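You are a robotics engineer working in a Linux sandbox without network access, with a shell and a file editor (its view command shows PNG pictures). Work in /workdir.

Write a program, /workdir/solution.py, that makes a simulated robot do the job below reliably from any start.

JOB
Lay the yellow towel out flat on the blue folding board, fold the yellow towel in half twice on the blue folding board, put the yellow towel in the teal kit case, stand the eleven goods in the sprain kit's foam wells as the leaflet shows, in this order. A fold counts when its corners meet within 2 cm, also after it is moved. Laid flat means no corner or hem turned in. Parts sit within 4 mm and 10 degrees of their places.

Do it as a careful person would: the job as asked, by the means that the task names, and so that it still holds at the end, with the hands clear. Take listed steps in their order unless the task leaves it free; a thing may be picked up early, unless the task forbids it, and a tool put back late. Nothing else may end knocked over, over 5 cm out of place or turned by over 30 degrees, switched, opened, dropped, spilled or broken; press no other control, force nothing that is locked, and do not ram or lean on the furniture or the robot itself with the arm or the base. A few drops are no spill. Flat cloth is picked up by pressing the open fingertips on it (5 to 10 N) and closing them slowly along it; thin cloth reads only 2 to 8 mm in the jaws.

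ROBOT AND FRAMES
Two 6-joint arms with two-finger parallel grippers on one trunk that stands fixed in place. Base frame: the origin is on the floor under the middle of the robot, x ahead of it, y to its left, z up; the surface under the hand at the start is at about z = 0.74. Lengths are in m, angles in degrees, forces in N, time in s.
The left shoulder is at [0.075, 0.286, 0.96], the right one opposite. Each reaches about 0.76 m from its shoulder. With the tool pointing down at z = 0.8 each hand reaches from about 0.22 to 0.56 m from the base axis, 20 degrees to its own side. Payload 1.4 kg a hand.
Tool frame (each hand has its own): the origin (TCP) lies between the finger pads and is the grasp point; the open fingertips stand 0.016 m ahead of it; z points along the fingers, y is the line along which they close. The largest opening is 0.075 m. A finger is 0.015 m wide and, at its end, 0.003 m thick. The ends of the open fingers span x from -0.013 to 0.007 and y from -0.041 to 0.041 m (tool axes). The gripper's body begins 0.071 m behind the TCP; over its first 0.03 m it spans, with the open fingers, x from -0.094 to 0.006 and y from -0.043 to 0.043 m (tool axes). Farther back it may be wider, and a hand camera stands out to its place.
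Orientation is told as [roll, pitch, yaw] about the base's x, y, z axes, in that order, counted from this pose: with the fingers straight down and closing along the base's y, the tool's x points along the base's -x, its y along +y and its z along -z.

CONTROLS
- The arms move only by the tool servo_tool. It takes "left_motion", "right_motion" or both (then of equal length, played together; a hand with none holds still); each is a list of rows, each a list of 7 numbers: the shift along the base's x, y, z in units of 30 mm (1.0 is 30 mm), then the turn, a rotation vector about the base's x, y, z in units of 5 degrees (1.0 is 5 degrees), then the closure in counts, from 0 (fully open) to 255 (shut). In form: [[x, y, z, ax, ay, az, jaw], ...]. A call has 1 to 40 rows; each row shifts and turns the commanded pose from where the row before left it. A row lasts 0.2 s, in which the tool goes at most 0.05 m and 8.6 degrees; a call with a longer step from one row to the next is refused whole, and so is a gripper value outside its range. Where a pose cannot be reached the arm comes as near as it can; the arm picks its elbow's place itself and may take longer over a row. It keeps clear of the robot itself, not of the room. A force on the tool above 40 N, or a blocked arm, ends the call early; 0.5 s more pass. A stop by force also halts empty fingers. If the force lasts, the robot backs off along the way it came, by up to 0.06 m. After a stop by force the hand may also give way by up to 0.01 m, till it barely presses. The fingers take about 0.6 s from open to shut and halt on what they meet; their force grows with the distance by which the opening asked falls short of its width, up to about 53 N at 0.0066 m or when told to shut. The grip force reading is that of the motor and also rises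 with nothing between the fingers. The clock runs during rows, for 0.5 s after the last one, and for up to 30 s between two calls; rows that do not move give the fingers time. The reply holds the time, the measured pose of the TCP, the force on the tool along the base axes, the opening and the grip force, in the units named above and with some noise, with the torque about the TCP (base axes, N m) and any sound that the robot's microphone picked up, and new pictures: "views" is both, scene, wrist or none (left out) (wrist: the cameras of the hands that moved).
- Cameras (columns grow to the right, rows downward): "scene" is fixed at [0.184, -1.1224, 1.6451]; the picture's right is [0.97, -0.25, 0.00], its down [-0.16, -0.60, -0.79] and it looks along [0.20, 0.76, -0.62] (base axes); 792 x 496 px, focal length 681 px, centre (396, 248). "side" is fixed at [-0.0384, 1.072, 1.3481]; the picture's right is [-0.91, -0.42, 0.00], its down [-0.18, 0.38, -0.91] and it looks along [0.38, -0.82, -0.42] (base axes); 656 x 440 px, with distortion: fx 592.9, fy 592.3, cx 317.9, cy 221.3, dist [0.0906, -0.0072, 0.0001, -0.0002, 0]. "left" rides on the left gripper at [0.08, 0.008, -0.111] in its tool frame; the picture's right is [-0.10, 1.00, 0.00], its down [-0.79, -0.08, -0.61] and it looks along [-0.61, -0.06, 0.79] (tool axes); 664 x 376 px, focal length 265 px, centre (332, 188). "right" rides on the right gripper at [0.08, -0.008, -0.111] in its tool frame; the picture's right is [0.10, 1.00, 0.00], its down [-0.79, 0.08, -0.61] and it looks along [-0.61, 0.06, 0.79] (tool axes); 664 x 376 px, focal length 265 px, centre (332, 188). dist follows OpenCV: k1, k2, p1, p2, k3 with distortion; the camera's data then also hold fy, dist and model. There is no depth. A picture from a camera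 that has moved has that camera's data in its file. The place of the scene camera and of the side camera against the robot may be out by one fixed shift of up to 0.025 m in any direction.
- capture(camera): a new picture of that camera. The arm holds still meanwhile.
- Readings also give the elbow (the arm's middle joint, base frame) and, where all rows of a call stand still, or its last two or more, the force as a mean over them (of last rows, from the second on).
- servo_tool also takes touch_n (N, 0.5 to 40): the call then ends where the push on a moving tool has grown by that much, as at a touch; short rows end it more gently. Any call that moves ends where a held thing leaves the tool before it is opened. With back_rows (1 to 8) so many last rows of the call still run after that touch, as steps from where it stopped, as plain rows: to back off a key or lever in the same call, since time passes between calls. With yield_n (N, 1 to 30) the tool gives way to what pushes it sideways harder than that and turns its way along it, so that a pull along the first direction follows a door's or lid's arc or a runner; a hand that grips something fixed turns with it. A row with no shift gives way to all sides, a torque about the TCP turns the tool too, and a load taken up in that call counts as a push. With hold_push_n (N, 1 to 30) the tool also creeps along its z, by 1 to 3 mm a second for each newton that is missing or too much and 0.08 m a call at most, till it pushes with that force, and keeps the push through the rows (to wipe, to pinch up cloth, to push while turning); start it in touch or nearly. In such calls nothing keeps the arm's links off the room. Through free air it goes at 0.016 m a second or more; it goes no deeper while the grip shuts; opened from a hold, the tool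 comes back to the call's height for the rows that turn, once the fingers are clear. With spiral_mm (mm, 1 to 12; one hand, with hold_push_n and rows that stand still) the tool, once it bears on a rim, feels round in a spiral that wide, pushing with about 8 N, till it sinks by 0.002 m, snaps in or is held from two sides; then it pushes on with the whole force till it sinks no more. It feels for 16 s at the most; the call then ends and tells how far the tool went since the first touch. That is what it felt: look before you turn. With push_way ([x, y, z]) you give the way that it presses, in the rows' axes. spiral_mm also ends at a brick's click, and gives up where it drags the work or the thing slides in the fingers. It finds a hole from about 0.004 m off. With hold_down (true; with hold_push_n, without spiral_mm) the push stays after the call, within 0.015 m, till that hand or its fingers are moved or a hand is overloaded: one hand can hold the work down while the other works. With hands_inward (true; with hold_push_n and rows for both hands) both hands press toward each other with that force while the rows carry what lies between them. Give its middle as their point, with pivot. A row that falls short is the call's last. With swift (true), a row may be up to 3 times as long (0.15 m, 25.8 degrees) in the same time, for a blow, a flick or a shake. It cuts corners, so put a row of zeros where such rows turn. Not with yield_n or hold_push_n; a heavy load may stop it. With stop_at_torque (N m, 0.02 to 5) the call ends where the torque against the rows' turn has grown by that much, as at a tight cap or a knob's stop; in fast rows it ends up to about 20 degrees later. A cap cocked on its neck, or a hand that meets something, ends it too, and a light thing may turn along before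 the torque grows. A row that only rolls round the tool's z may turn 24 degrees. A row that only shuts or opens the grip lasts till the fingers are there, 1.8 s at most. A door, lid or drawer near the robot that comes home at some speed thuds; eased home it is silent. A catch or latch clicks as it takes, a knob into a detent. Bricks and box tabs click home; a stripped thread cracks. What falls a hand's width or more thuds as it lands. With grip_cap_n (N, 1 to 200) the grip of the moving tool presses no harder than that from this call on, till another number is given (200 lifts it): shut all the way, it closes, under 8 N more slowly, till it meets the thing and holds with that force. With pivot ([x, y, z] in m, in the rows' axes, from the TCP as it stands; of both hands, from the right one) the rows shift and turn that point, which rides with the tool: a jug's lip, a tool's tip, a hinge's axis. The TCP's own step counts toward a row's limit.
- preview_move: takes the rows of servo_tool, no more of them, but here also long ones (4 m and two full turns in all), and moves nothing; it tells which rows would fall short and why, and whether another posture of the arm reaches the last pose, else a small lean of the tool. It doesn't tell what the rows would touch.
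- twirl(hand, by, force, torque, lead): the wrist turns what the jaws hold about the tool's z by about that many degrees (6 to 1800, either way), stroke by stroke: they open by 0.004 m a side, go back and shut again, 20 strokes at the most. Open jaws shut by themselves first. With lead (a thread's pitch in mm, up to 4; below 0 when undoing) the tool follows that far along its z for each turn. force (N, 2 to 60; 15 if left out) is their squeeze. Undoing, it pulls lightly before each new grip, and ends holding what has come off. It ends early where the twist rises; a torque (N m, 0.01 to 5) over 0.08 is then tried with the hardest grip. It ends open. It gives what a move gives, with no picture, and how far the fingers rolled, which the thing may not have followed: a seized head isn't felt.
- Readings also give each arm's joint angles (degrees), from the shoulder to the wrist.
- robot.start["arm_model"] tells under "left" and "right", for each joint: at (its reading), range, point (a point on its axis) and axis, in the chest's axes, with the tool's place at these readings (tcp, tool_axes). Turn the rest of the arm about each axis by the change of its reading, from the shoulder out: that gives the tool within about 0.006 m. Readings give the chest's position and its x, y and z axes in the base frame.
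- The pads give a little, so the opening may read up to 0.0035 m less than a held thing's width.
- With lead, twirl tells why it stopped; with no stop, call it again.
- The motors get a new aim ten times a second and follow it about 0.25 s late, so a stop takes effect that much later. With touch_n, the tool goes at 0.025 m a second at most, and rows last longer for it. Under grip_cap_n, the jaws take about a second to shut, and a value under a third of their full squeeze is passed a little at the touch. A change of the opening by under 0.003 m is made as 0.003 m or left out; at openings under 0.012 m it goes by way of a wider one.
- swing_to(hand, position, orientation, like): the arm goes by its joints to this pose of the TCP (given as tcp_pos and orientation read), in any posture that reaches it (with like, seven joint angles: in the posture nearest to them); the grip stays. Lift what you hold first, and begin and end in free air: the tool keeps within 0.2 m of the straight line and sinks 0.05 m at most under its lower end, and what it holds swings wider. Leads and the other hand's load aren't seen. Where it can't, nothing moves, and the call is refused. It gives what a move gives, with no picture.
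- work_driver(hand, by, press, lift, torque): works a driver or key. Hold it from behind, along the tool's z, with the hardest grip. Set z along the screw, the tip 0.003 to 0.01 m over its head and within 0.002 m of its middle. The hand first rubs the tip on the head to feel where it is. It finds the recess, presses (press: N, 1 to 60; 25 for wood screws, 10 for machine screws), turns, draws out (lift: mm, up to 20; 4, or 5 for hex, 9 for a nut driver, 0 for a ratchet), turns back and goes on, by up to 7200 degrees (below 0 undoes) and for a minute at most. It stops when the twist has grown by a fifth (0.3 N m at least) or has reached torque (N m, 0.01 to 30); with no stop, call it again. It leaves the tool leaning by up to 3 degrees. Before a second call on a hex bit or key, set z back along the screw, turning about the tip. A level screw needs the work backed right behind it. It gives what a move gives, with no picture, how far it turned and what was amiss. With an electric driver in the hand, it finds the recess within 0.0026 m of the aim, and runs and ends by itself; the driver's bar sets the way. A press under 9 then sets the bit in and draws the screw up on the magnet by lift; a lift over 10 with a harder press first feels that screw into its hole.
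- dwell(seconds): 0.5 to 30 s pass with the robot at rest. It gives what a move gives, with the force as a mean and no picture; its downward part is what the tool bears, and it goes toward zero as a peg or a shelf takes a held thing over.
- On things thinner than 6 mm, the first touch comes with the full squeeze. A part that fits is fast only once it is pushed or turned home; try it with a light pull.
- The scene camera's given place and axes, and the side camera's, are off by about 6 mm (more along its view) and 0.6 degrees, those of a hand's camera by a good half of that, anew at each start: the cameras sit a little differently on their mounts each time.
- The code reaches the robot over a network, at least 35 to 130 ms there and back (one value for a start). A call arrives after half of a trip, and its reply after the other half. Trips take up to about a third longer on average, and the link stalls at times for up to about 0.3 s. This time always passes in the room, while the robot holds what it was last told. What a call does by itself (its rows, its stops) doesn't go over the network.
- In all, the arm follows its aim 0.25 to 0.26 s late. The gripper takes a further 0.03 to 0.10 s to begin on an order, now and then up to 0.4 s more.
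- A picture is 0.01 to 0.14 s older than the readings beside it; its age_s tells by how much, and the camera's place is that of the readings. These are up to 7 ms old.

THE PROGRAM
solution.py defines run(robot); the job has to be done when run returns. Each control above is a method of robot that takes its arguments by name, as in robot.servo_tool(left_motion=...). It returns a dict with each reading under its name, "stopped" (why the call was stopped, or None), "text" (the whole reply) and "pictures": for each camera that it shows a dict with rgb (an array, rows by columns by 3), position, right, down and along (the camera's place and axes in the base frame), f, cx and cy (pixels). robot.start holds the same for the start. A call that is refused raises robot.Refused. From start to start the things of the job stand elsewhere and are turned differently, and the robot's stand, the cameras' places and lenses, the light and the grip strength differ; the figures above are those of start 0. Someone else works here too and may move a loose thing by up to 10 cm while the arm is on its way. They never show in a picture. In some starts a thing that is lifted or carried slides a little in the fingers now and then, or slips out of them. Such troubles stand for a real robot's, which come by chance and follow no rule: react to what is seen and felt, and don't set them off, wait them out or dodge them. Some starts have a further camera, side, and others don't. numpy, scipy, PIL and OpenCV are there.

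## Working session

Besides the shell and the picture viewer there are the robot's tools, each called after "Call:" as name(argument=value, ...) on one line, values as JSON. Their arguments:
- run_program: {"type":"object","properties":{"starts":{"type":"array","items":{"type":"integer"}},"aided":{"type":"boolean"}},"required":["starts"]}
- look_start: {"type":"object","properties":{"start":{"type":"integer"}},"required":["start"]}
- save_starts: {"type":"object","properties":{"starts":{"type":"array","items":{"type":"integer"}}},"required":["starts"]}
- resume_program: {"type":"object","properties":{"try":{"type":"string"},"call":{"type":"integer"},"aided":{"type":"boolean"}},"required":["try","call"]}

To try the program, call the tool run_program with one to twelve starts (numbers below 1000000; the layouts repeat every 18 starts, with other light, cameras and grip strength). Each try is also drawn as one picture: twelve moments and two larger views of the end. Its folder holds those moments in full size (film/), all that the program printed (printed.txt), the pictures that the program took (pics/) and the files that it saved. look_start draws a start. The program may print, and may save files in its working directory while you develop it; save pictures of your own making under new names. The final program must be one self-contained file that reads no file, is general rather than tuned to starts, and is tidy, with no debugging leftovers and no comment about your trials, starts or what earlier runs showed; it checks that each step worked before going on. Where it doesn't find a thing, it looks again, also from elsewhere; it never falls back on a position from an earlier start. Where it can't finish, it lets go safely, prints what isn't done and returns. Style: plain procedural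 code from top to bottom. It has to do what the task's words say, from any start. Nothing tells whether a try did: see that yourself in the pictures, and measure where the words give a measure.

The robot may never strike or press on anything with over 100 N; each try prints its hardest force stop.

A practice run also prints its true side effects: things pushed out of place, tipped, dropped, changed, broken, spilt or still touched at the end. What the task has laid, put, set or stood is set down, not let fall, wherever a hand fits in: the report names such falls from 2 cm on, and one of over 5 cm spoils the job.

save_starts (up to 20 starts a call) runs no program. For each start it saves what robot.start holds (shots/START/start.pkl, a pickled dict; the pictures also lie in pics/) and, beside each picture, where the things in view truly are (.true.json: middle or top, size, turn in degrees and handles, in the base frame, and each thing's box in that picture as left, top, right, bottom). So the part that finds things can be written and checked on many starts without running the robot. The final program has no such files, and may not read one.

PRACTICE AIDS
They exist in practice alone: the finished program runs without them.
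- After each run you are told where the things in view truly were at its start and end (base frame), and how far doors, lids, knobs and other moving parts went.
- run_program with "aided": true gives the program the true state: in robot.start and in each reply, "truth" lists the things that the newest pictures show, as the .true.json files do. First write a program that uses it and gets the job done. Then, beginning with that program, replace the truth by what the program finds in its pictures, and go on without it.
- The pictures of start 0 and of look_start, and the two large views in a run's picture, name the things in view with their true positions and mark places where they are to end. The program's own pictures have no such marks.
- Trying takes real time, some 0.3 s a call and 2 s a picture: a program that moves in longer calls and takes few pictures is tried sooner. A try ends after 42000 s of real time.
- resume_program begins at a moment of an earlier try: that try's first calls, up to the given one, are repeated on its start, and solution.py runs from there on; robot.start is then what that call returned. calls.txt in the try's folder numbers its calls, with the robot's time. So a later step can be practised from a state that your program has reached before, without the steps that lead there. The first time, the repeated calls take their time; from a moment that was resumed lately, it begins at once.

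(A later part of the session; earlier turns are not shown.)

```bash
cd /workdir && ls -la && wc -l src/*.py
```

```text
total 104
drwxr-xr-x  9 agent agent 4096 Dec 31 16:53 .
drwxr-xr-x 22 root  root  4096 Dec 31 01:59 ..
drwxr-xr-x  2 agent agent 4096 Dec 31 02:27 __pycache__
-rw-r--r--  1 agent agent  831 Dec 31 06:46 brief.py
-rw-r--r--  1 agent agent  634 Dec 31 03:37 calls.py
-rw-r--r--  1 agent agent 1747 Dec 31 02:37 dev.py
-rw-r--r--  1 agent agent 4584 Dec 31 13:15 devlib.py
-rw-r--r--  1 agent agent 1183 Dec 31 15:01 fake.py
-rw-r--r--  1 agent agent  812 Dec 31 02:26 harness.py
-rw-r--r--  1 agent agent  304 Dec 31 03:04 lib.py
-rw-r--r--  1 agent agent  638 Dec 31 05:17 maps.py
-rw-r--r--  1 agent agent  937 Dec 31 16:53 offline.py
drwxr-xr-x  2 agent agent 4096 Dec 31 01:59 pics
drwxr-xr-x 61 agent agent 4096 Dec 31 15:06 runs
drwxr-xr-x 20 agent agent 4096 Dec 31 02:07 shots
-rw-r--r--  1 agent agent  415 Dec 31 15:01 solution.py
drwxr-xr-x  2 agent agent 4096 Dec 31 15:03 src
drwxr-xr-x  3 agent agent 4096 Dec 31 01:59 start0
-rw-r--r--  1 agent agent  529 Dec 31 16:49 tb.py
-rw-r--r--  1 agent agent  745 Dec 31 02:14 tile.py
drwxr-xr-x  4 agent agent 4096 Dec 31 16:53 tmp
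-rw-r--r--  1 agent agent 3121 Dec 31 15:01 towdev.py
-rw-r--r--  1 agent agent  776 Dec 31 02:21 viz.py
  250 src/a_core.py
  445 src/b_sight.py
  325 src/c_move.py
  124 src/d_cloth_sight.py
  405 src/e_towel.py
 1549 total
```

```bash
cd /workdir && cat src/a_core.py src/b_sight.py
```

```text
"""Flatten and fold the towel, put it in the sprain kit's case, and stand the goods in their wells.

Lengths are in metres and angles in radians. A pose is a pair (position, rotation matrix) in the base frame.
"""
from types import SimpleNamespace

import cv2
import numpy as np
from scipy import ndimage
from scipy.optimize import least_squares
from scipy.spatial.transform import Rotation

DEG = np.pi / 180
UP = np.array([0.0, 0.0, 1.0])
HANDS = ("left", "right")
SIDE = {"left": 1, "right": -1}
OTHER = {"left": "right", "right": "left"}

# The arms and their hands.
SHOULDER_UP = 0.0409
SHOULDER = np.array([0.02, 0.0, 0.0])
UPPER_ARM = np.array([0.0, 0.0, 0.264])
FOREARM = np.array([0.245, 0.0, 0.06])
WRIST = np.array([0.074, 0.0, 0.0])
HAND = np.array([0.1663, 0.0, -0.044])
STRAIGHT = -np.arctan2(FOREARM[0], FOREARM[2])
TOOL_AXES = np.array([[0.0, 0.0, 1.0], [0.0, 1.0, 0.0], [-1.0, 0.0, 0.0]])
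POINTING_DOWN = np.diag([-1.0, 1.0, -1.0])
FINGERTIPS = np.array([0.004, 0.0, 0.016])
OPEN = 0.075
JOINT_FRICTION = np.array([0.3, 1.7, 1.05, 1.35, 1.05, 1.15]) * DEG
STIFFNESS = np.array([80, 80, 80, 20, 20, 20])
BEAM_MIDDLE, BEAM_HALF = np.array([0.04, 0.0, 0.82]), np.array([0.122, 0.435, 0.034])
HOME = np.array([0, 15, 0, 72, 0, 0]) * DEG

# The table, the board and the case. The case's x runs from the towel's bay to the foam.
TABLE_Z = 0.74
BOARD_HALF, BOARD_Z = np.array([0.1883, 0.2083]), 0.746
CASE_HALF, RIM_Z, FOAM_Z, FLOOR_Z = np.array([0.168, 0.110]), 0.763, 0.7575, 0.744
BAY_MIDDLE, BAY_HALF = np.array([-0.0625, 0.0]), np.array([0.102, 0.106])
WELL_PLAY = 0.001

# Half the width (and half the depth, for the box) and the height of each kind of goods.
GOODS = {
    "bandage": (0.021, 0.050),
    "jar": (0.0195, 0.041),
    "can": (0.0175, 0.090),
    "roll": (0.021, 0.025),
    "box": (0.011, 0.055),
    "vial": (0.008, 0.052),
}
BOX_HALF = np.array([0.020, 0.011])

# The leaflet's plan, in its order: which kind goes where in the case.
WELLS = [
    ("bandage", (0.135, 0.0795)), ("bandage", (0.135, 0.0265)),
    ("jar", (0.135, -0.0787)), ("can", (0.135, -0.0265)),
    ("roll", (0.076, 0.0795)), ("roll", (0.076, 0.0265)),
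    ("box", (0.076, -0.0177)),
    ("vial", (0.0911, -0.0568)), ("vial", (0.0911, -0.0878)),
    ("vial", (0.0611, -0.0568)), ("vial", (0.0611, -0.0878)),
]

S = SimpleNamespace()


class Stuck(Exception):
    """A step cannot be finished."""


# ---------------------------------------------------------------------------------------------- geometry

def rotation(axis, angle):
    """Rotation matrices about the x, y or z axis."""
    i, j = (axis + 1) % 3, (axis + 2) % 3
    m = np.zeros(np.shape(angle) + (3, 3))
    m[..., axis, axis] = 1
    m[..., i, i] = m[..., j, j] = np.cos(angle)
    m[..., j, i] = np.sin(angle)
    m[..., i, j] = -m[..., j, i]
    return m


def rot_x(a):
    return rotation(0, a)


def rot_y(a):
    return rotation(1, a)


def rot_z(a):
    return rotation(2, a)


def turned(axes, v):
    return (axes @ np.asarray(v, float)[..., None])[..., 0]


def stack(*parts):
    return np.stack(np.broadcast_arrays(*parts), -1)


def combinations(*options):
    return [grid.ravel() for grid in np.meshgrid(*options, indexing="ij")]


def turn_of(vector):
    return cv2.Rodrigues(np.asarray(vector, float))[0]


def vector_of(turn):
    return Rotation.from_matrix(turn).as_rotvec()


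def wrap(a, period=2 * np.pi):
    return (a + period / 2) % period - period / 2


def norm(v):
    return np.linalg.norm(v, axis=-1)


def unit(v):
    return v / (norm(v)[..., None] + 1e-12)


def heading_of(v):
    return np.arctan2(v[..., 1], v[..., 0])


def direction(a):
    return np.stack([np.cos(a), np.sin(a)], -1)


def at_height(xy, z):
    xy = np.asarray(xy, float)[..., :2]
    return np.concatenate([xy, np.broadcast_to(z, xy.shape[:-1])[..., None]], -1)


def from_frame(frame, xy):
    """Points given in a level frame (x, y, yaw), in the base frame."""
    return np.asarray(xy)[..., :2] @ rot_z(frame[2])[:2, :2].T + frame[:2]


def to_frame(frame, xy):
    return (np.asarray(xy)[..., :2] - frame[:2]) @ rot_z(frame[2])[:2, :2]


def outside_box(xy, half):
    """Signed distance from a centred rectangle or box."""
    d = np.abs(xy) - half
    return norm(np.maximum(d, 0)) + np.minimum(d.max(-1), 0)


def attitude(heading, tilt):
    """Tool axes that close on a level line across `heading`, the fingers leaning that way by `tilt`."""
    return rot_z(heading) @ rot_y(-tilt) @ POINTING_DOWN


def blend(a, b, share):
    return a[0] + (b[0] - a[0]) * share, turn_of(vector_of(b[1] @ a[1].T) * share) @ a[1]


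# -------------------------------------------------------------------------------------------- kinematics

def arm_points(hand, q):
    """The elbow, the two wrist joints and the TCP, with the tool's axes, for one set of joint angles or many."""
    swing, pitches = rot_z(q[..., 0]), np.cumsum(q[..., 1:4], -1)
    upper, fore, wrist = (swing @ rot_y(pitches[..., i]) for i in range(3))
    tool = wrist @ rot_z(q[..., 4]) @ rot_x(q[..., 5])
    elbow = S.base[hand] + swing @ SHOULDER + upper @ UPPER_ARM
    joint = elbow + fore @ FOREARM
    centre = joint + wrist @ WRIST
    return elbow, joint, centre, centre + tool @ HAND, tool @ TOOL_AXES


def forward(hand, q):
    return arm_points(hand, q)[3:]


def inverse(hand, pose):
    """The joint angles for one pose or many; the elbow comes out straight where it is too far."""
    tool = pose[1] @ TOOL_AXES.T
    centre = pose[0] - S.base[hand] - tool @ HAND
    swing = heading_of(centre)
    m = rot_z(-swing) @ tool
    pitch, yaw = np.arctan2(-m[..., 2, 0], m[..., 0, 0]), np.arcsin(np.clip(m[..., 1, 0], -1, 1))
    roll = np.arctan2(-m[..., 1, 2], m[..., 1, 1])
    out = norm(centre[..., :2]) - SHOULDER[0] - WRIST[0] * np.cos(pitch)
    up = centre[..., 2] + WRIST[0] * np.sin(pitch)
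    a, b = norm(UPPER_ARM), norm(FOREARM)
    bend = np.arccos(np.clip((out ** 2 + up ** 2 - a ** 2 - b ** 2) / (2 * a * b), -1, 1))
    shoulder = np.arctan2(out, up) - np.arctan2(b * np.sin(bend), a + b * np.cos(bend))
    elbow = bend + STRAIGHT
    return stack(swing, shoulder, elbow, pitch - shoulder - elbow, yaw, roll)


def jacobian(hand, q):
    places = forward(hand, q + np.vstack([np.zeros(6), 1e-6 * np.eye(6)]))[0]
    return (places[1:] - places[0]).T / 1e-6


def joints_for(hand, pose):
    """The motor angles that put the real tool at a pose."""
    part = S.x[PART[hand]]
    q = inverse(hand, (pose[0] - part[SHIFT], pose[1]))
    return q - joint_errors(part, q, S.play[hand]) - S.slack[hand]


def room_of(hand, q):
    """How far the joints stay from their ends and the elbow from being stretched."""
    low, high = S.limits[hand]
    return np.minimum(np.minimum(q - low, high - q).min(-1), 0.5 * (q[..., 2] - STRAIGHT - 20 * DEG))


def tool_pose(hand):
    return real_pose(hand, S.x[PART[hand]], S.q[hand], S.play[hand], S.slack[hand])


def bearing(hand, xy):
    return heading_of(np.asarray(xy)[..., :2] - S.base[hand][:2])


def opening(hand):
    return S.reply[hand + "_gripper_width"]


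def read_pose(reply, hand):
    turn = Rotation.from_euler("xyz", reply[hand + "_orientation"], degrees=True).as_matrix()
    return np.array(reply[hand + "_tcp_pos"]), turn @ POINTING_DOWN


def take_readings(reply):
    S.reply = reply
    S.q = {hand: inverse(hand, read_pose(reply, hand)) for hand in HANDS}


def set_up(robot):
    S.__dict__.clear()
    S.robot, S.base, S.limits, S.play, S.jaw, S.aim, S.friction, S.doubt = robot, {}, {}, {}, {}, {}, {}, {}
    for hand in HANDS:
        model = robot.start["arm_model"][hand]
        S.base[hand] = np.round(robot.start["chest position"], 3) + model["point"][0] + SHOULDER_UP * UP
        ends = (np.delete(model["range"], 2, 0).T - [0, 0, 90, 0, 90, 0]) * DEG
        S.limits[hand] = np.sort(ends * [-SIDE[hand], 1, 1, 1, SIDE[hand], -SIDE[hand]], 0)
        S.play[hand], S.jaw[hand], S.aim[hand] = np.zeros(6), OPEN, read_pose(robot.start, hand)
        S.friction[hand] = JOINT_FRICTION.copy()
        S.doubt[hand] = np.eye(2) * (0.2 * JOINT_FRICTION[:, None, None]) ** 2
    take_readings(robot.start)


# ---------------------------------------------------------------------------------------------- pictures

def sample(image, uv):
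    """Bilinear values of an image at pixel positions."""
    flat = (uv.reshape(-1, 2) - 0.5).clip(-9, 9999).astype(np.float32)
    count = len(flat)
    grid = np.resize(flat, (count // 512 + 1, 512, 2)) if count else np.zeros((1, 1, 2), np.float32)
    values = cv2.remap(image.astype(np.float32, copy=False), grid, None, cv2.INTER_LINEAR,
                       borderMode=cv2.BORDER_REPLICATE)
    return values.reshape(-1, *image.shape[2:])[:count].reshape(uv.shape[:-1] + image.shape[2:])


def project(view, points):
    local = (points - view.pose[0]) @ view.pose[1]
    return view.centre + view.f * local[..., :2] / np.maximum(local[..., 2:], 1e-3)


def rays(view, uv):
    return at_height((uv - view.centre) / view.f, 1.0) @ view.pose[1].T


def on_level(view, uv, z):
    """Where the rays through these pixels meet a height."""
    ray = rays(view, uv)
    return view.pose[0] + ray * ((z - view.pose[0][2]) / np.minimum(ray[..., 2], -1e-3))[..., None]


def in_sight(view, uv):
    """Which pixel positions lie in the picture and are not hidden by the camera's own hand."""
    inside = (uv > 1).all(-1) & (uv < 2 * view.centre - 1).all(-1)
    return inside & (sample(view.hidden, uv) == 0)


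def pixels_of(mask):
    return np.argwhere(mask)[:, ::-1] + 0.5


def grow(mask, pixels):
    disc = cv2.getStructuringElement(cv2.MORPH_ELLIPSE, (2 * abs(pixels) + 1,) * 2)
    return (cv2.dilate if pixels > 0 else cv2.erode)(mask.astype(np.uint8), disc) > 0


def table_colour(view):
    """The colour of the bare table top in a picture."""
    uv = np.mgrid[2:2 * view.centre[0]:4, 2:2 * view.centre[1]:4].reshape(2, -1).T
    xy = on_level(view, uv, TABLE_Z)[:, :2]
    rgb = sample(view.rgb, uv[outside_box(xy - [0.5, 0], [0.3, 0.6]) < 0]) + 2
    rgb = rgb[(np.abs(np.log(rgb / rgb[:, 1:2]) - [0, 0, -0.1]) < [0.16, 1, 0.2]).all(1)]
    if len(rgb) < 50:
        return None
    return np.median(rgb[rgb[:, 1] >= np.percentile(rgb[:, 1], 75)], 0)


def hand_outline(hand, width):
    """The part of a wrist picture that the hand hides at an opening."""
    camera = SimpleNamespace(pose=camera_mount(hand, S.x), f=S.lens[hand][0], centre=S.lens[hand][1])
    mask = np.zeros((2 * camera.centre[::-1]).astype(int), np.uint8)
    parts = [(FINGER + [0, width / 2, 0]) * [1, side, 1] for side in (1, -1)] + [PALM]
    for part in parts:
        for first in range(0, len(part) - 4, 4):
            cv2.fillConvexPoly(mask, cv2.convexHull(project(camera, part[first:first + 8]).astype(np.int32)), 1)
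    return grow(mask, 4 if hand in S.fingers_seen else 12).astype(np.float32)


def paint(view):
    """Sort a view's pixels by their colours."""
    red, green, blue = np.moveaxis(view.shade, 2, 0)
    view.warm, view.cool, view.light = np.log(red / green), np.log(blue / green), green
    warm, cool = view.warm, view.cool
    view.blue = (cool > 0.27) & (warm > -0.33) & (warm < 0) & (green > 0.15) & (green < 0.7)
    view.teal = (warm < -0.3) & (cool > 0.04) & (cool < 0.3) & (green > 0.2)
    view.yellow = (cool < -0.25) & (warm > -0.06) & (warm < 0.2) & (green > 0.1)
    view.bare = (np.abs(warm - 0.02) < 0.13) & (cool > -0.25) & (cool < 0.09) & (green > 0.33)
    view.pale = (np.abs(warm) < 0.12) & (np.abs(cool) < 0.16) & (green > 0.55)
    view.foamy = np.minimum(1.3 * red - 0.3 * green, 0.5)


def make_view(camera, picture):
    """A picture with its camera's pose and its colours taken against the table's."""
    view = SimpleNamespace(camera=camera, f=picture["f"], centre=np.array([picture["cx"], picture["cy"]]))
    view.rgb = picture["rgb"].astype(np.float32)
    if camera in HANDS:
        place, axes = given_pose(picture)
        axes = axes @ S.mount[camera][1].T
        view.q, view.play = inverse(camera, (place - axes @ S.mount[camera][0], axes)), S.play[camera].copy()
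        view.hidden = hand_outline(camera, opening(camera))
    else:
        view.hidden = np.zeros(view.rgb.shape[:2], np.float32)
    view.slack = np.zeros(SLACK.size)
    view.pose = camera_pose(view, S.x, view.slack)
    table = table_colour(view)
    if camera not in S.white:
        S.white[camera] = table if table is not None else np.array([190.0, 190.0, 170.0])
    white = S.white[camera]
    exposure = np.clip(table[1] / white[1], 0.7, 1.4) if table is not None else 1.0
    view.shade = (cv2.GaussianBlur(view.rgb, (0, 0), 0.7) + 2) / (white * exposure).astype(np.float32)
    paint(view)
    if camera in HANDS and camera not in S.fingers_seen and opening(camera) > 0.07:
        see_fingers(view)
        view.pose = camera_pose(view, S.x, view.slack)
    return view


def level_grid(middle, half, step):
    """Points of a level grid; rows run along x and columns along y."""
    x, y = (np.arange(-h, h + step / 2, step) for h in np.broadcast_to(half, 2))
    return np.stack(np.meshgrid(x, y, indexing="ij"), -1) + np.asarray(middle)[:2]


# ------------------------------------------------------------------------------------------- calibration
# One Kalman filter holds the places of the board and the case, each arm's joint errors and camera mount,
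# and the scene camera's error. Every picture of the board's or the case's edges refines it.

BOARD, CASE = slice(0, 3), slice(3, 6)
PART = {"left": slice(6, 28), "right": slice(28, 50), "scene": slice(50, 56)}
OFFSET, BACKLASH, DROOP, SHIFT = slice(0, 6), slice(6, 12), 12, slice(13, 16)
MOUNT_TURN, MOUNT_SHIFT = slice(16, 19), slice(19, 22)
ARM_MEAN = np.r_[np.zeros(6), np.array([-0.05, -0.05, 0, -0.2, -0.15, -0.25, 0.6]) * DEG, np.zeros(9)]
ARM_SPREAD = np.r_[np.array([0.7, 0.7, 0.7, 3.5, 2.5, 4, 0.1, 0.1, 0.15, 0.2, 0.2, 0.2, 0.5]) * DEG,
                   [0.005] * 3, [0.45 * DEG] * 3, [0.004] * 3]
SCENE_SPREAD = np.r_[[0.7 * DEG] * 3, [0.016] * 3]
SLACK = np.r_[np.array([0.1, 0.12, 0.15, 0.25, 0.25, 0.25]) * DEG, [0.0007] * 3]
FINGER = np.array([[x, y, z] for z, low, thick in ((0.016, -0.006, 0.003), (-0.013, -0.026, 0.011),
                                                   (-0.04, -0.07, 0.026), (-0.062, -0.094, 0.028))
                   for x, y in ((0.007, 0), (0.005, thick), (low, 0), (low, 0.003))])
PALM = np.array([[x, y, z] for z, y0 in ((-0.057, 0.036), (-0.072, 0.046), (-0.1, 0.046))
                 for x in (0.006, -0.094) for y in (-y0, y0)])
FINGER_EDGES = np.array([[(-0.023, 0.0002, -0.008), (-0.010, 0.0002, 0.010)],
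                         [(0.0058, 0.0008, 0.0156), (0.0058, 0.0022, 0.0156)],
                         [(0.006, 0.0036, 0.013), (0.006, 0.0068, -0.006)]])


def joint_errors(part, q, play):
    droop = part[DROOP] * np.cos(q[..., 1:4].sum(-1, keepdims=True)) * np.eye(6)[3]
    return part[OFFSET] + part[BACKLASH] * play + droop


def real_pose(hand, part, q, play, slack):
< truncated lines 391-416 >
    along = np.linspace(-extent, extent, count)[:, None]
    normals = np.array([[1, 0], [-1, 0], [0, 1], [0, -1]])
    points = [middle + (normal + along * normal[::-1]) * half for normal in normals]
    return np.vstack(points), np.repeat(normals, count, 0)


def well_edges(kind, middle):
    if kind == "box":
        return rectangle_edges(middle, BOX_HALF + WELL_PLAY, 5, 0.7)
    count = 14 if kind == "vial" else 24
    normals = direction(np.arange(count) * 2 * np.pi / count)
    return middle + normals * (GOODS[kind][0] + WELL_PLAY), normals


def picture_normals(view, points, normals):
    """Pixel positions of points on level edges, and the edges' outward normals in the picture."""
    uv = project(view, points)
    along = unit(project(view, points + 0.001 * np.cross(UP, normals)) - uv)
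    across = np.stack([along[:, 1], -along[:, 0]], 1)
    return uv, across * np.sign(((project(view, points + 0.001 * normals) - uv) * across).sum(1))[:, None]


def edge_facing(view, points, normals):
    """Above zero where a level edge's normal points away from the camera."""
    sight = points - view.pose[0]
    return (sight[:, :2] * normals[:, :2]).sum(1) / np.abs(sight[:, 2])


def find_rise(profiles, steps):
    """Place and size of the steepest rise in each profile."""
    slope = profiles[:, 2:] - profiles[:, :-2]
    best, rows = slope[:, 1:-1].argmax(1) + 1, np.arange(len(slope))
    before, peak, after = slope[rows, best - 1], slope[rows, best], slope[rows, best + 1]
    shift = np.clip((before - after) / (2 * (before - 2 * peak + after) - 1e-9), -1, 1)
    return steps[best + 1] + shift * (steps[1] - steps[0]), peak


def outline_matches(view, frame, x, reach):
    """Pixels where the board's or the case's colour meets the table, each with the nearest model point."""
    half, top, colour = (BOARD_HALF, BOARD_Z, view.blue) if frame is BOARD else (CASE_HALF, RIM_Z, view.teal)
    table = grow(grow(view.bare, -2), 2)
    patches = ndimage.label(~table & (view.hidden == 0))[0]
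    within = project(view, at_height(from_frame(x[frame], level_grid((0, 0), 0.8 * half, 0.02)), top))
    within = within[in_sight(view, within) & (sample(colour, within) > 0.5)].astype(int)
    counts = np.bincount(patches[within[:, 1], within[:, 0]], minlength=patches.max() + 1)
    colour = colour & (counts > 0.15 * len(within))[patches]
    border = grow(grow(colour, -1) if frame is BOARD else colour, 3) & ~table & grow(table, 1)
    uv = pixels_of(border & (view.hidden == 0))
    local = to_frame(x[frame], on_level(view, uv, top))
    keep = np.flatnonzero(np.abs(outside_box(local, half)) < reach)
    keep = keep[::len(keep) // 120 + 1]
    uv, local = uv[keep], local[keep]
    side = np.eye(2)[(np.abs(local) - half).argmax(1)]
    normals = side * np.sign(local)
    local = local * (1 - side) + normals * half
    normals = at_height(normals, 0.0) @ rot_z(x[frame][2]).T
    points = at_height(from_frame(x[frame], local), top)
    points[edge_facing(view, points, normals) < 0, 2] = TABLE_Z + 0.001
    return at_height(local, points[:, 2]), uv, picture_normals(view, points, normals)[1], len(uv)


def rim_matches(view, frame, x, reach):
    """The sharp edges near the board's outline, or near the far side of the case's rim."""
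    half, top = (BOARD_HALF, BOARD_Z) if frame is BOARD else (CASE_HALF, RIM_Z)
    local, normals = rectangle_edges(0, half, *((30, 0.96) if frame is BOARD else (16, 0.85)))
    normals = at_height(normals, 0.0) @ rot_z(x[frame][2]).T
    points = at_height(from_frame(x[frame], local), top)
    near = edge_facing(view, points, normals) < 0.03
    points[near, 2] = TABLE_Z + 0.001
    uv, across = picture_normals(view, points, normals)
    steps = np.arange(-reach - 1.5, reach + 1.6, 0.5)
    lines = uv[:, None] + steps[:, None] * across[:, None]
    usable = in_sight(view, lines).all(1) & ~behind_goods(view, points) & ~(near & (frame is CASE))
    usable &= (sample(view.yellow, lines).max(1) == 0) & (sample(view.pale, lines[:, -1]) > 0.5)
    usable &= sample(view.pale, lines[:, 0]) < 0.5
    offset, size = find_rise(sample(view.shade[..., 0], lines), steps)
    good = usable & (size > 0.05) & (np.abs(offset) < reach)
    return at_height(local, points[:, 2])[good], (uv + across * offset[:, None])[good], across[good], usable.sum()


def well_matches(view, frame, x, reach, slide=0):
    """The edges of the empty wells, after sliding their pattern by up to `slide` pixels to its best fit."""
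    parts = [well_edges(*WELLS[i]) for i in range(len(WELLS)) if i not in S.filled or len(S.filled) == len(WELLS)]
    local, normals = (np.vstack(p) for p in zip(*parts))
    points = at_height(from_frame(x[frame], local), FOAM_Z)
    uv, across = picture_normals(view, points, at_height(normals, 0.0) @ rot_z(x[frame][2]).T)
    clear = ~behind_goods(view, points)
    if slide:
        spots = uv[clear] + level_grid((0, 0), slide, 1.5).reshape(-1, 1, 2)
        rise = sample(view.foamy, spots + 2.5 * across[clear]) - sample(view.foamy, spots - 2.5 * across[clear])
        votes = (np.clip(rise, -0.1, 0.1) * in_sight(view, spots)).sum(1)
        uv = uv + level_grid((0, 0), slide, 1.5).reshape(-1, 2)[votes.argmax()]
    steps = np.arange(-reach - 1.5, reach + 1.6, 0.5)
    lines = uv[:, None] + steps[:, None] * across[:, None]
    profiles = sample(view.foamy, lines)
    usable = clear & in_sight(view, lines).all(1) & (sample(view.yellow, lines).max(1) == 0)
    offset, size = find_rise(profiles, steps)
    good = usable & (size > 0.02) & (np.abs(offset) < reach)
    return at_height(local, FOAM_Z)[good], (uv + across * offset[:, None])[good], across[good], usable.sum()


def behind_goods(view, points):
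    """Which points the goods that already stand in the case may hide."""
    hidden = np.zeros(len(points), bool)
    for i in S.filled:
        kind, middle = WELLS[i]
        radius = norm(BOX_HALF) if kind == "box" else GOODS[kind][0]
        for z in np.linspace(FOAM_Z, FLOOR_Z + GOODS[kind][1], 6):
            crossing = points + (view.pose[0] - points) * ((z - points[:, 2:]) / (view.pose[0][2] - points[:, 2:]))
            hidden |= norm(to_frame(S.x[CASE], crossing) - middle) < radius + 0.004
    return hidden


def edge_rows(view, frame, x, matches):
    """Pixel misfits of matched edge points, with their slopes by the thing's place and the camera's motion."""
    local, uv, across, _ = matches
    points = at_height(from_frame(x[frame], local), local[:, 2])
    seen = project(view, points)
    depth = (points - view.pose[0]) @ view.pose[1][:, 2]
    slope = np.c_[across * view.f, -(across * (seen - view.centre)).sum(1)] @ view.pose[1].T / depth[:, None]
    by_place = np.c_[slope[:, :2], np.cross(points - at_height(x[frame], 0.0), slope)[:, 2]]
    by_camera = -np.c_[np.cross(points - view.pose[0], slope), slope]
    return ((seen - uv) * across).sum(1), by_place, by_camera


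def camera_slopes(view, z):
    """How the camera turns and shifts with each entry of the state and the slack."""
    size = len(S.x)
    slopes = np.zeros((6, len(z)))
    for i in [*range(size)[PART[view.camera]], *range(size, len(z))]:
        nudged = z + 1e-5 * (np.arange(len(z)) == i)
        place, axes = camera_pose(view, nudged[:size], nudged[size:])
        turn = axes @ view.pose[1].T
        slopes[:, i] = np.r_[turn[2, 1], turn[0, 2], turn[1, 0], place - view.pose[0]] / 1e-5
    return slopes


def fit_view(view, stages, case_spread, looseness):
    """Fit the state to a picture; gives the new state, its information and the share of edges that agree."""
    size = len(S.x)
    spread = S.cov.copy()
    spread[CASE, CASE] += np.diag(np.square([case_spread, case_spread, 5 * case_spread]))
    prior = np.diag(np.r_[np.zeros(size), (SLACK * looseness) ** -2.0])
    prior[:size, :size] = np.linalg.inv(spread)
    start = np.r_[S.x, np.zeros(SLACK.size)]
    z = start.copy()
    view.pose = camera_pose(view, z[:size], z[size:])
    for noise, searches in stages:
        matches = [(frame, search(view, frame, z, *limits)) for search, frame, *limits in searches]
        slopes = camera_slopes(view, z)
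        for _ in range(3):
            information, pull, agree = prior.copy(), prior @ (start - z), []
            for frame, found in matches:
                misfit, by_place, by_camera = edge_rows(view, frame, z, found)
                rows = by_camera @ slopes
                rows[:, frame] = by_place
                weight = 1 / (1 + (misfit / noise) ** 2) / (2.5 * noise) ** 2
                information += rows.T * weight @ rows
                pull -= rows.T @ (weight * misfit)
                agree.append(((np.abs(misfit) < 0.8).sum(), found[3]))
            z = z + np.linalg.solve(information, pull)
            view.pose = camera_pose(view, z[:size], z[size:])
    return z, information, np.array(agree), (z - start) @ prior @ (z - start)


def outline_stage(reach, noise):
    return noise, [(outline_matches, frame, reach) for frame in (BOARD, CASE)]


def edge_stage(reach, noise, slide=0):
    return noise, [(rim_matches, BOARD, reach), (rim_matches, CASE, reach), (well_matches, CASE, reach, slide)]


FINE_FIT = [edge_stage(4, 1.5, 9), edge_stage(3, 1), edge_stage(2.5, 0.5), edge_stage(2, 0.4)]
NEAR_FIT = [outline_stage(0.03, 6), outline_stage(0.015, 2), edge_stage(4, 2, 15)] + FINE_FIT
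WIDE_FIT = [outline_stage(0.09, 25), outline_stage(0.06, 12), outline_stage(0.04, 6)] + NEAR_FIT


def locate(view):
    """Refine the view's pose and the calibration by the edges in it; tells whether they agreed."""
    size = len(S.x)
    view.located = view.case_seen = False
    tries = [(FINE_FIT, 0.0002, 1)] * (view.camera in S.known)
    tries += [(WIDE_FIT, 0.0002, 1), (NEAR_FIT, 0.003, 1), (WIDE_FIT, 0.03, 1), (WIDE_FIT, 0.0002, 12)]
    for stages, case_spread, looseness in tries:
        z, information, agree, surprise = fit_view(view, stages, case_spread, looseness)
        if agree[:, 0].sum() >= 25 and (agree[:, 0] >= 0.65 * agree[:, 1] - 8).all() and surprise < 45:
            S.x, S.cov = z[:size], np.linalg.inv(information)[:size, :size]
            view.slack, view.located, view.case_seen = z[size:], True, agree[1:, 0].sum() >= 30
            S.known.add(view.camera)
            break
    view.pose = camera_pose(view, S.x, view.slack)
    return view.located


def finger_pixels(view, x):
    """Points on the fingertips' outlines in a wrist picture, with their outward normals."""
    camera = SimpleNamespace(pose=camera_mount(view.camera, x), f=view.f, centre=view.centre)
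    points, normals = [], []
    for side in (1, -1):
        for a, b in project(camera, (FINGER_EDGES + [0, opening(view.camera) / 2, 0]) * [1, side, 1]):
            points.append(np.linspace(a, b, 6))
            normals.append(np.tile(side * unit(b - a)[::-1] * [1, -1], (6, 1)))
    return np.vstack(points), np.vstack(normals)


def see_fingers(view):
    """Refine a hand camera's mount by where the empty fingers show in its picture."""
    bright = np.log(np.minimum(view.shade.max(2), 0.5))
    uv, across = finger_pixels(view, S.x)
    slides = level_grid((0, 0), 15, 1.0).reshape(-1, 1, 2)
    rise = sample(bright, uv + slides + 2 * across) - sample(bright, uv + slides - 2 * across)
    steps = np.arange(-5, 5.1, 0.5)
    uv = uv + slides[np.clip(rise, -0.3, 0.3).sum(1).argmax()]
    offset, size = find_rise(sample(view.shade.max(2), uv[:, None] + steps[:, None] * across[:, None]), steps)
    seen, good = uv + across * offset[:, None], (size > 0.015) & (np.abs(offset) < 3.5)
    slopes = [finger_pixels(view, S.x + 1e-5 * nudge)[0] for nudge in np.eye(len(S.x))[PART[view.camera]][-6:]]
    uv = finger_pixels(view, S.x)[0]
    rows = np.zeros((len(uv), len(S.x)))
    rows[:, PART[view.camera]][:, -6:] = ((np.array(slopes) - uv) * across).sum(2).T / 1e-5
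    misfit, weight = ((seen - uv) * across).sum(1), good / 1.2 ** 2
    for _ in range(4):
        cov = np.linalg.inv(np.linalg.inv(S.cov) + rows.T * weight @ rows)
        change = cov @ rows.T @ (weight * misfit)
        left = misfit - rows @ change
        weight = good / (1 + (left / 0.5) ** 2) / 1.2 ** 2
    if ((np.abs(left) < 0.8) & good).reshape(6, 6).mean(1).min() > 0.6:
        S.x, S.cov = S.x + change, cov
        S.fingers_seen.add(view.camera)
        view.hidden = hand_outline(view.camera, opening(view.camera))


def rough_place(views, half, top, colour, yaws):
    """Slide the outline of the board or the case over the colours seen on the table."""
    step = 0.01
    grid = level_grid((0.5, 0), (0.6, 0.9), step)
    own, bare, dark = np.zeros((3,) + grid.shape[:2], np.float32)
    for view in views:
        uv = project(view, at_height(grid, top))
        own += sample(getattr(view, colour), uv) * in_sight(view, uv)
        bare += sample(view.pale, uv) * in_sight(view, uv)
        dark += sample((view.light < 0.5) & ~view.blue & ~view.teal & ~view.yellow, uv) * in_sight(view, uv)
        bare += sample(view.blue & (colour != "blue"), uv) * in_sight(view, uv)
    best = (-np.inf,)
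    for yaw in yaws:
        local = to_frame(np.array([0, 0, yaw]), level_grid((0, 0), 0.32, step))
        distance = outside_box(local, half)
        inside, around = distance < 0, (distance >= 0) & (distance < 0.04)
        foam = inside & (local[..., 0] > BAY_MIDDLE[0] + BAY_HALF[0]) & (colour == "teal")
        score = cv2.filter2D(own, -1, (inside - 0.7 * foam - around).astype(np.float32))
        score += cv2.filter2D(bare, -1, (0.3 * around - inside).astype(np.float32))
        score += cv2.filter2D(dark, -1, 0.4 * foam.astype(np.float32))
        cell = np.unravel_index(score.argmax(), score.shape)
        best = max(best, (score[cell], *grid[cell], yaw))
    if best[0] < 100:
        raise Stuck("the board or the case is not to be seen")
    return np.array(best[1:])


def begin_calibration(pictures):
    S.mount, S.lens, S.white, S.known, S.fingers_seen, S.filled = {}, {}, {}, set(), set(), set()
    S.slack = {hand: np.zeros(6) for hand in HANDS}
    for camera in PART:
        picture = pictures[camera]
        place, axes = given_pose(picture)
        tcp, tool = read_pose(S.reply, camera) if camera in HANDS else (np.zeros(3), np.eye(3))
        S.mount[camera] = tool.T @ (place - tcp), tool.T @ axes
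        S.lens[camera] = picture["f"], np.array([picture["cx"], picture["cy"]])
    S.x = np.r_[np.zeros(6), ARM_MEAN, ARM_MEAN, np.zeros(6)]
    root = np.diag(np.r_[[0.05, 0.05, 0.15] * 2, ARM_SPREAD, ARM_SPREAD, SCENE_SPREAD])
    for hand in HANDS:
        root[PART[hand], PART[hand]][SHIFT, OFFSET] = -jacobian(hand, HOME) * ARM_SPREAD[OFFSET]
    S.cov = root @ root.T
    views = [make_view(camera, pictures[camera]) for camera in ("scene", "left", "right")]
    S.x[BOARD] = rough_place(views, BOARD_HALF, BOARD_Z, "blue", np.arange(-40, 41, 5) * DEG)
    S.x[CASE] = rough_place(views, CASE_HALF, FOAM_Z, "teal", np.arange(-180, 180, 5) * DEG)
    for view in views:
        locate(view)
    return views
```

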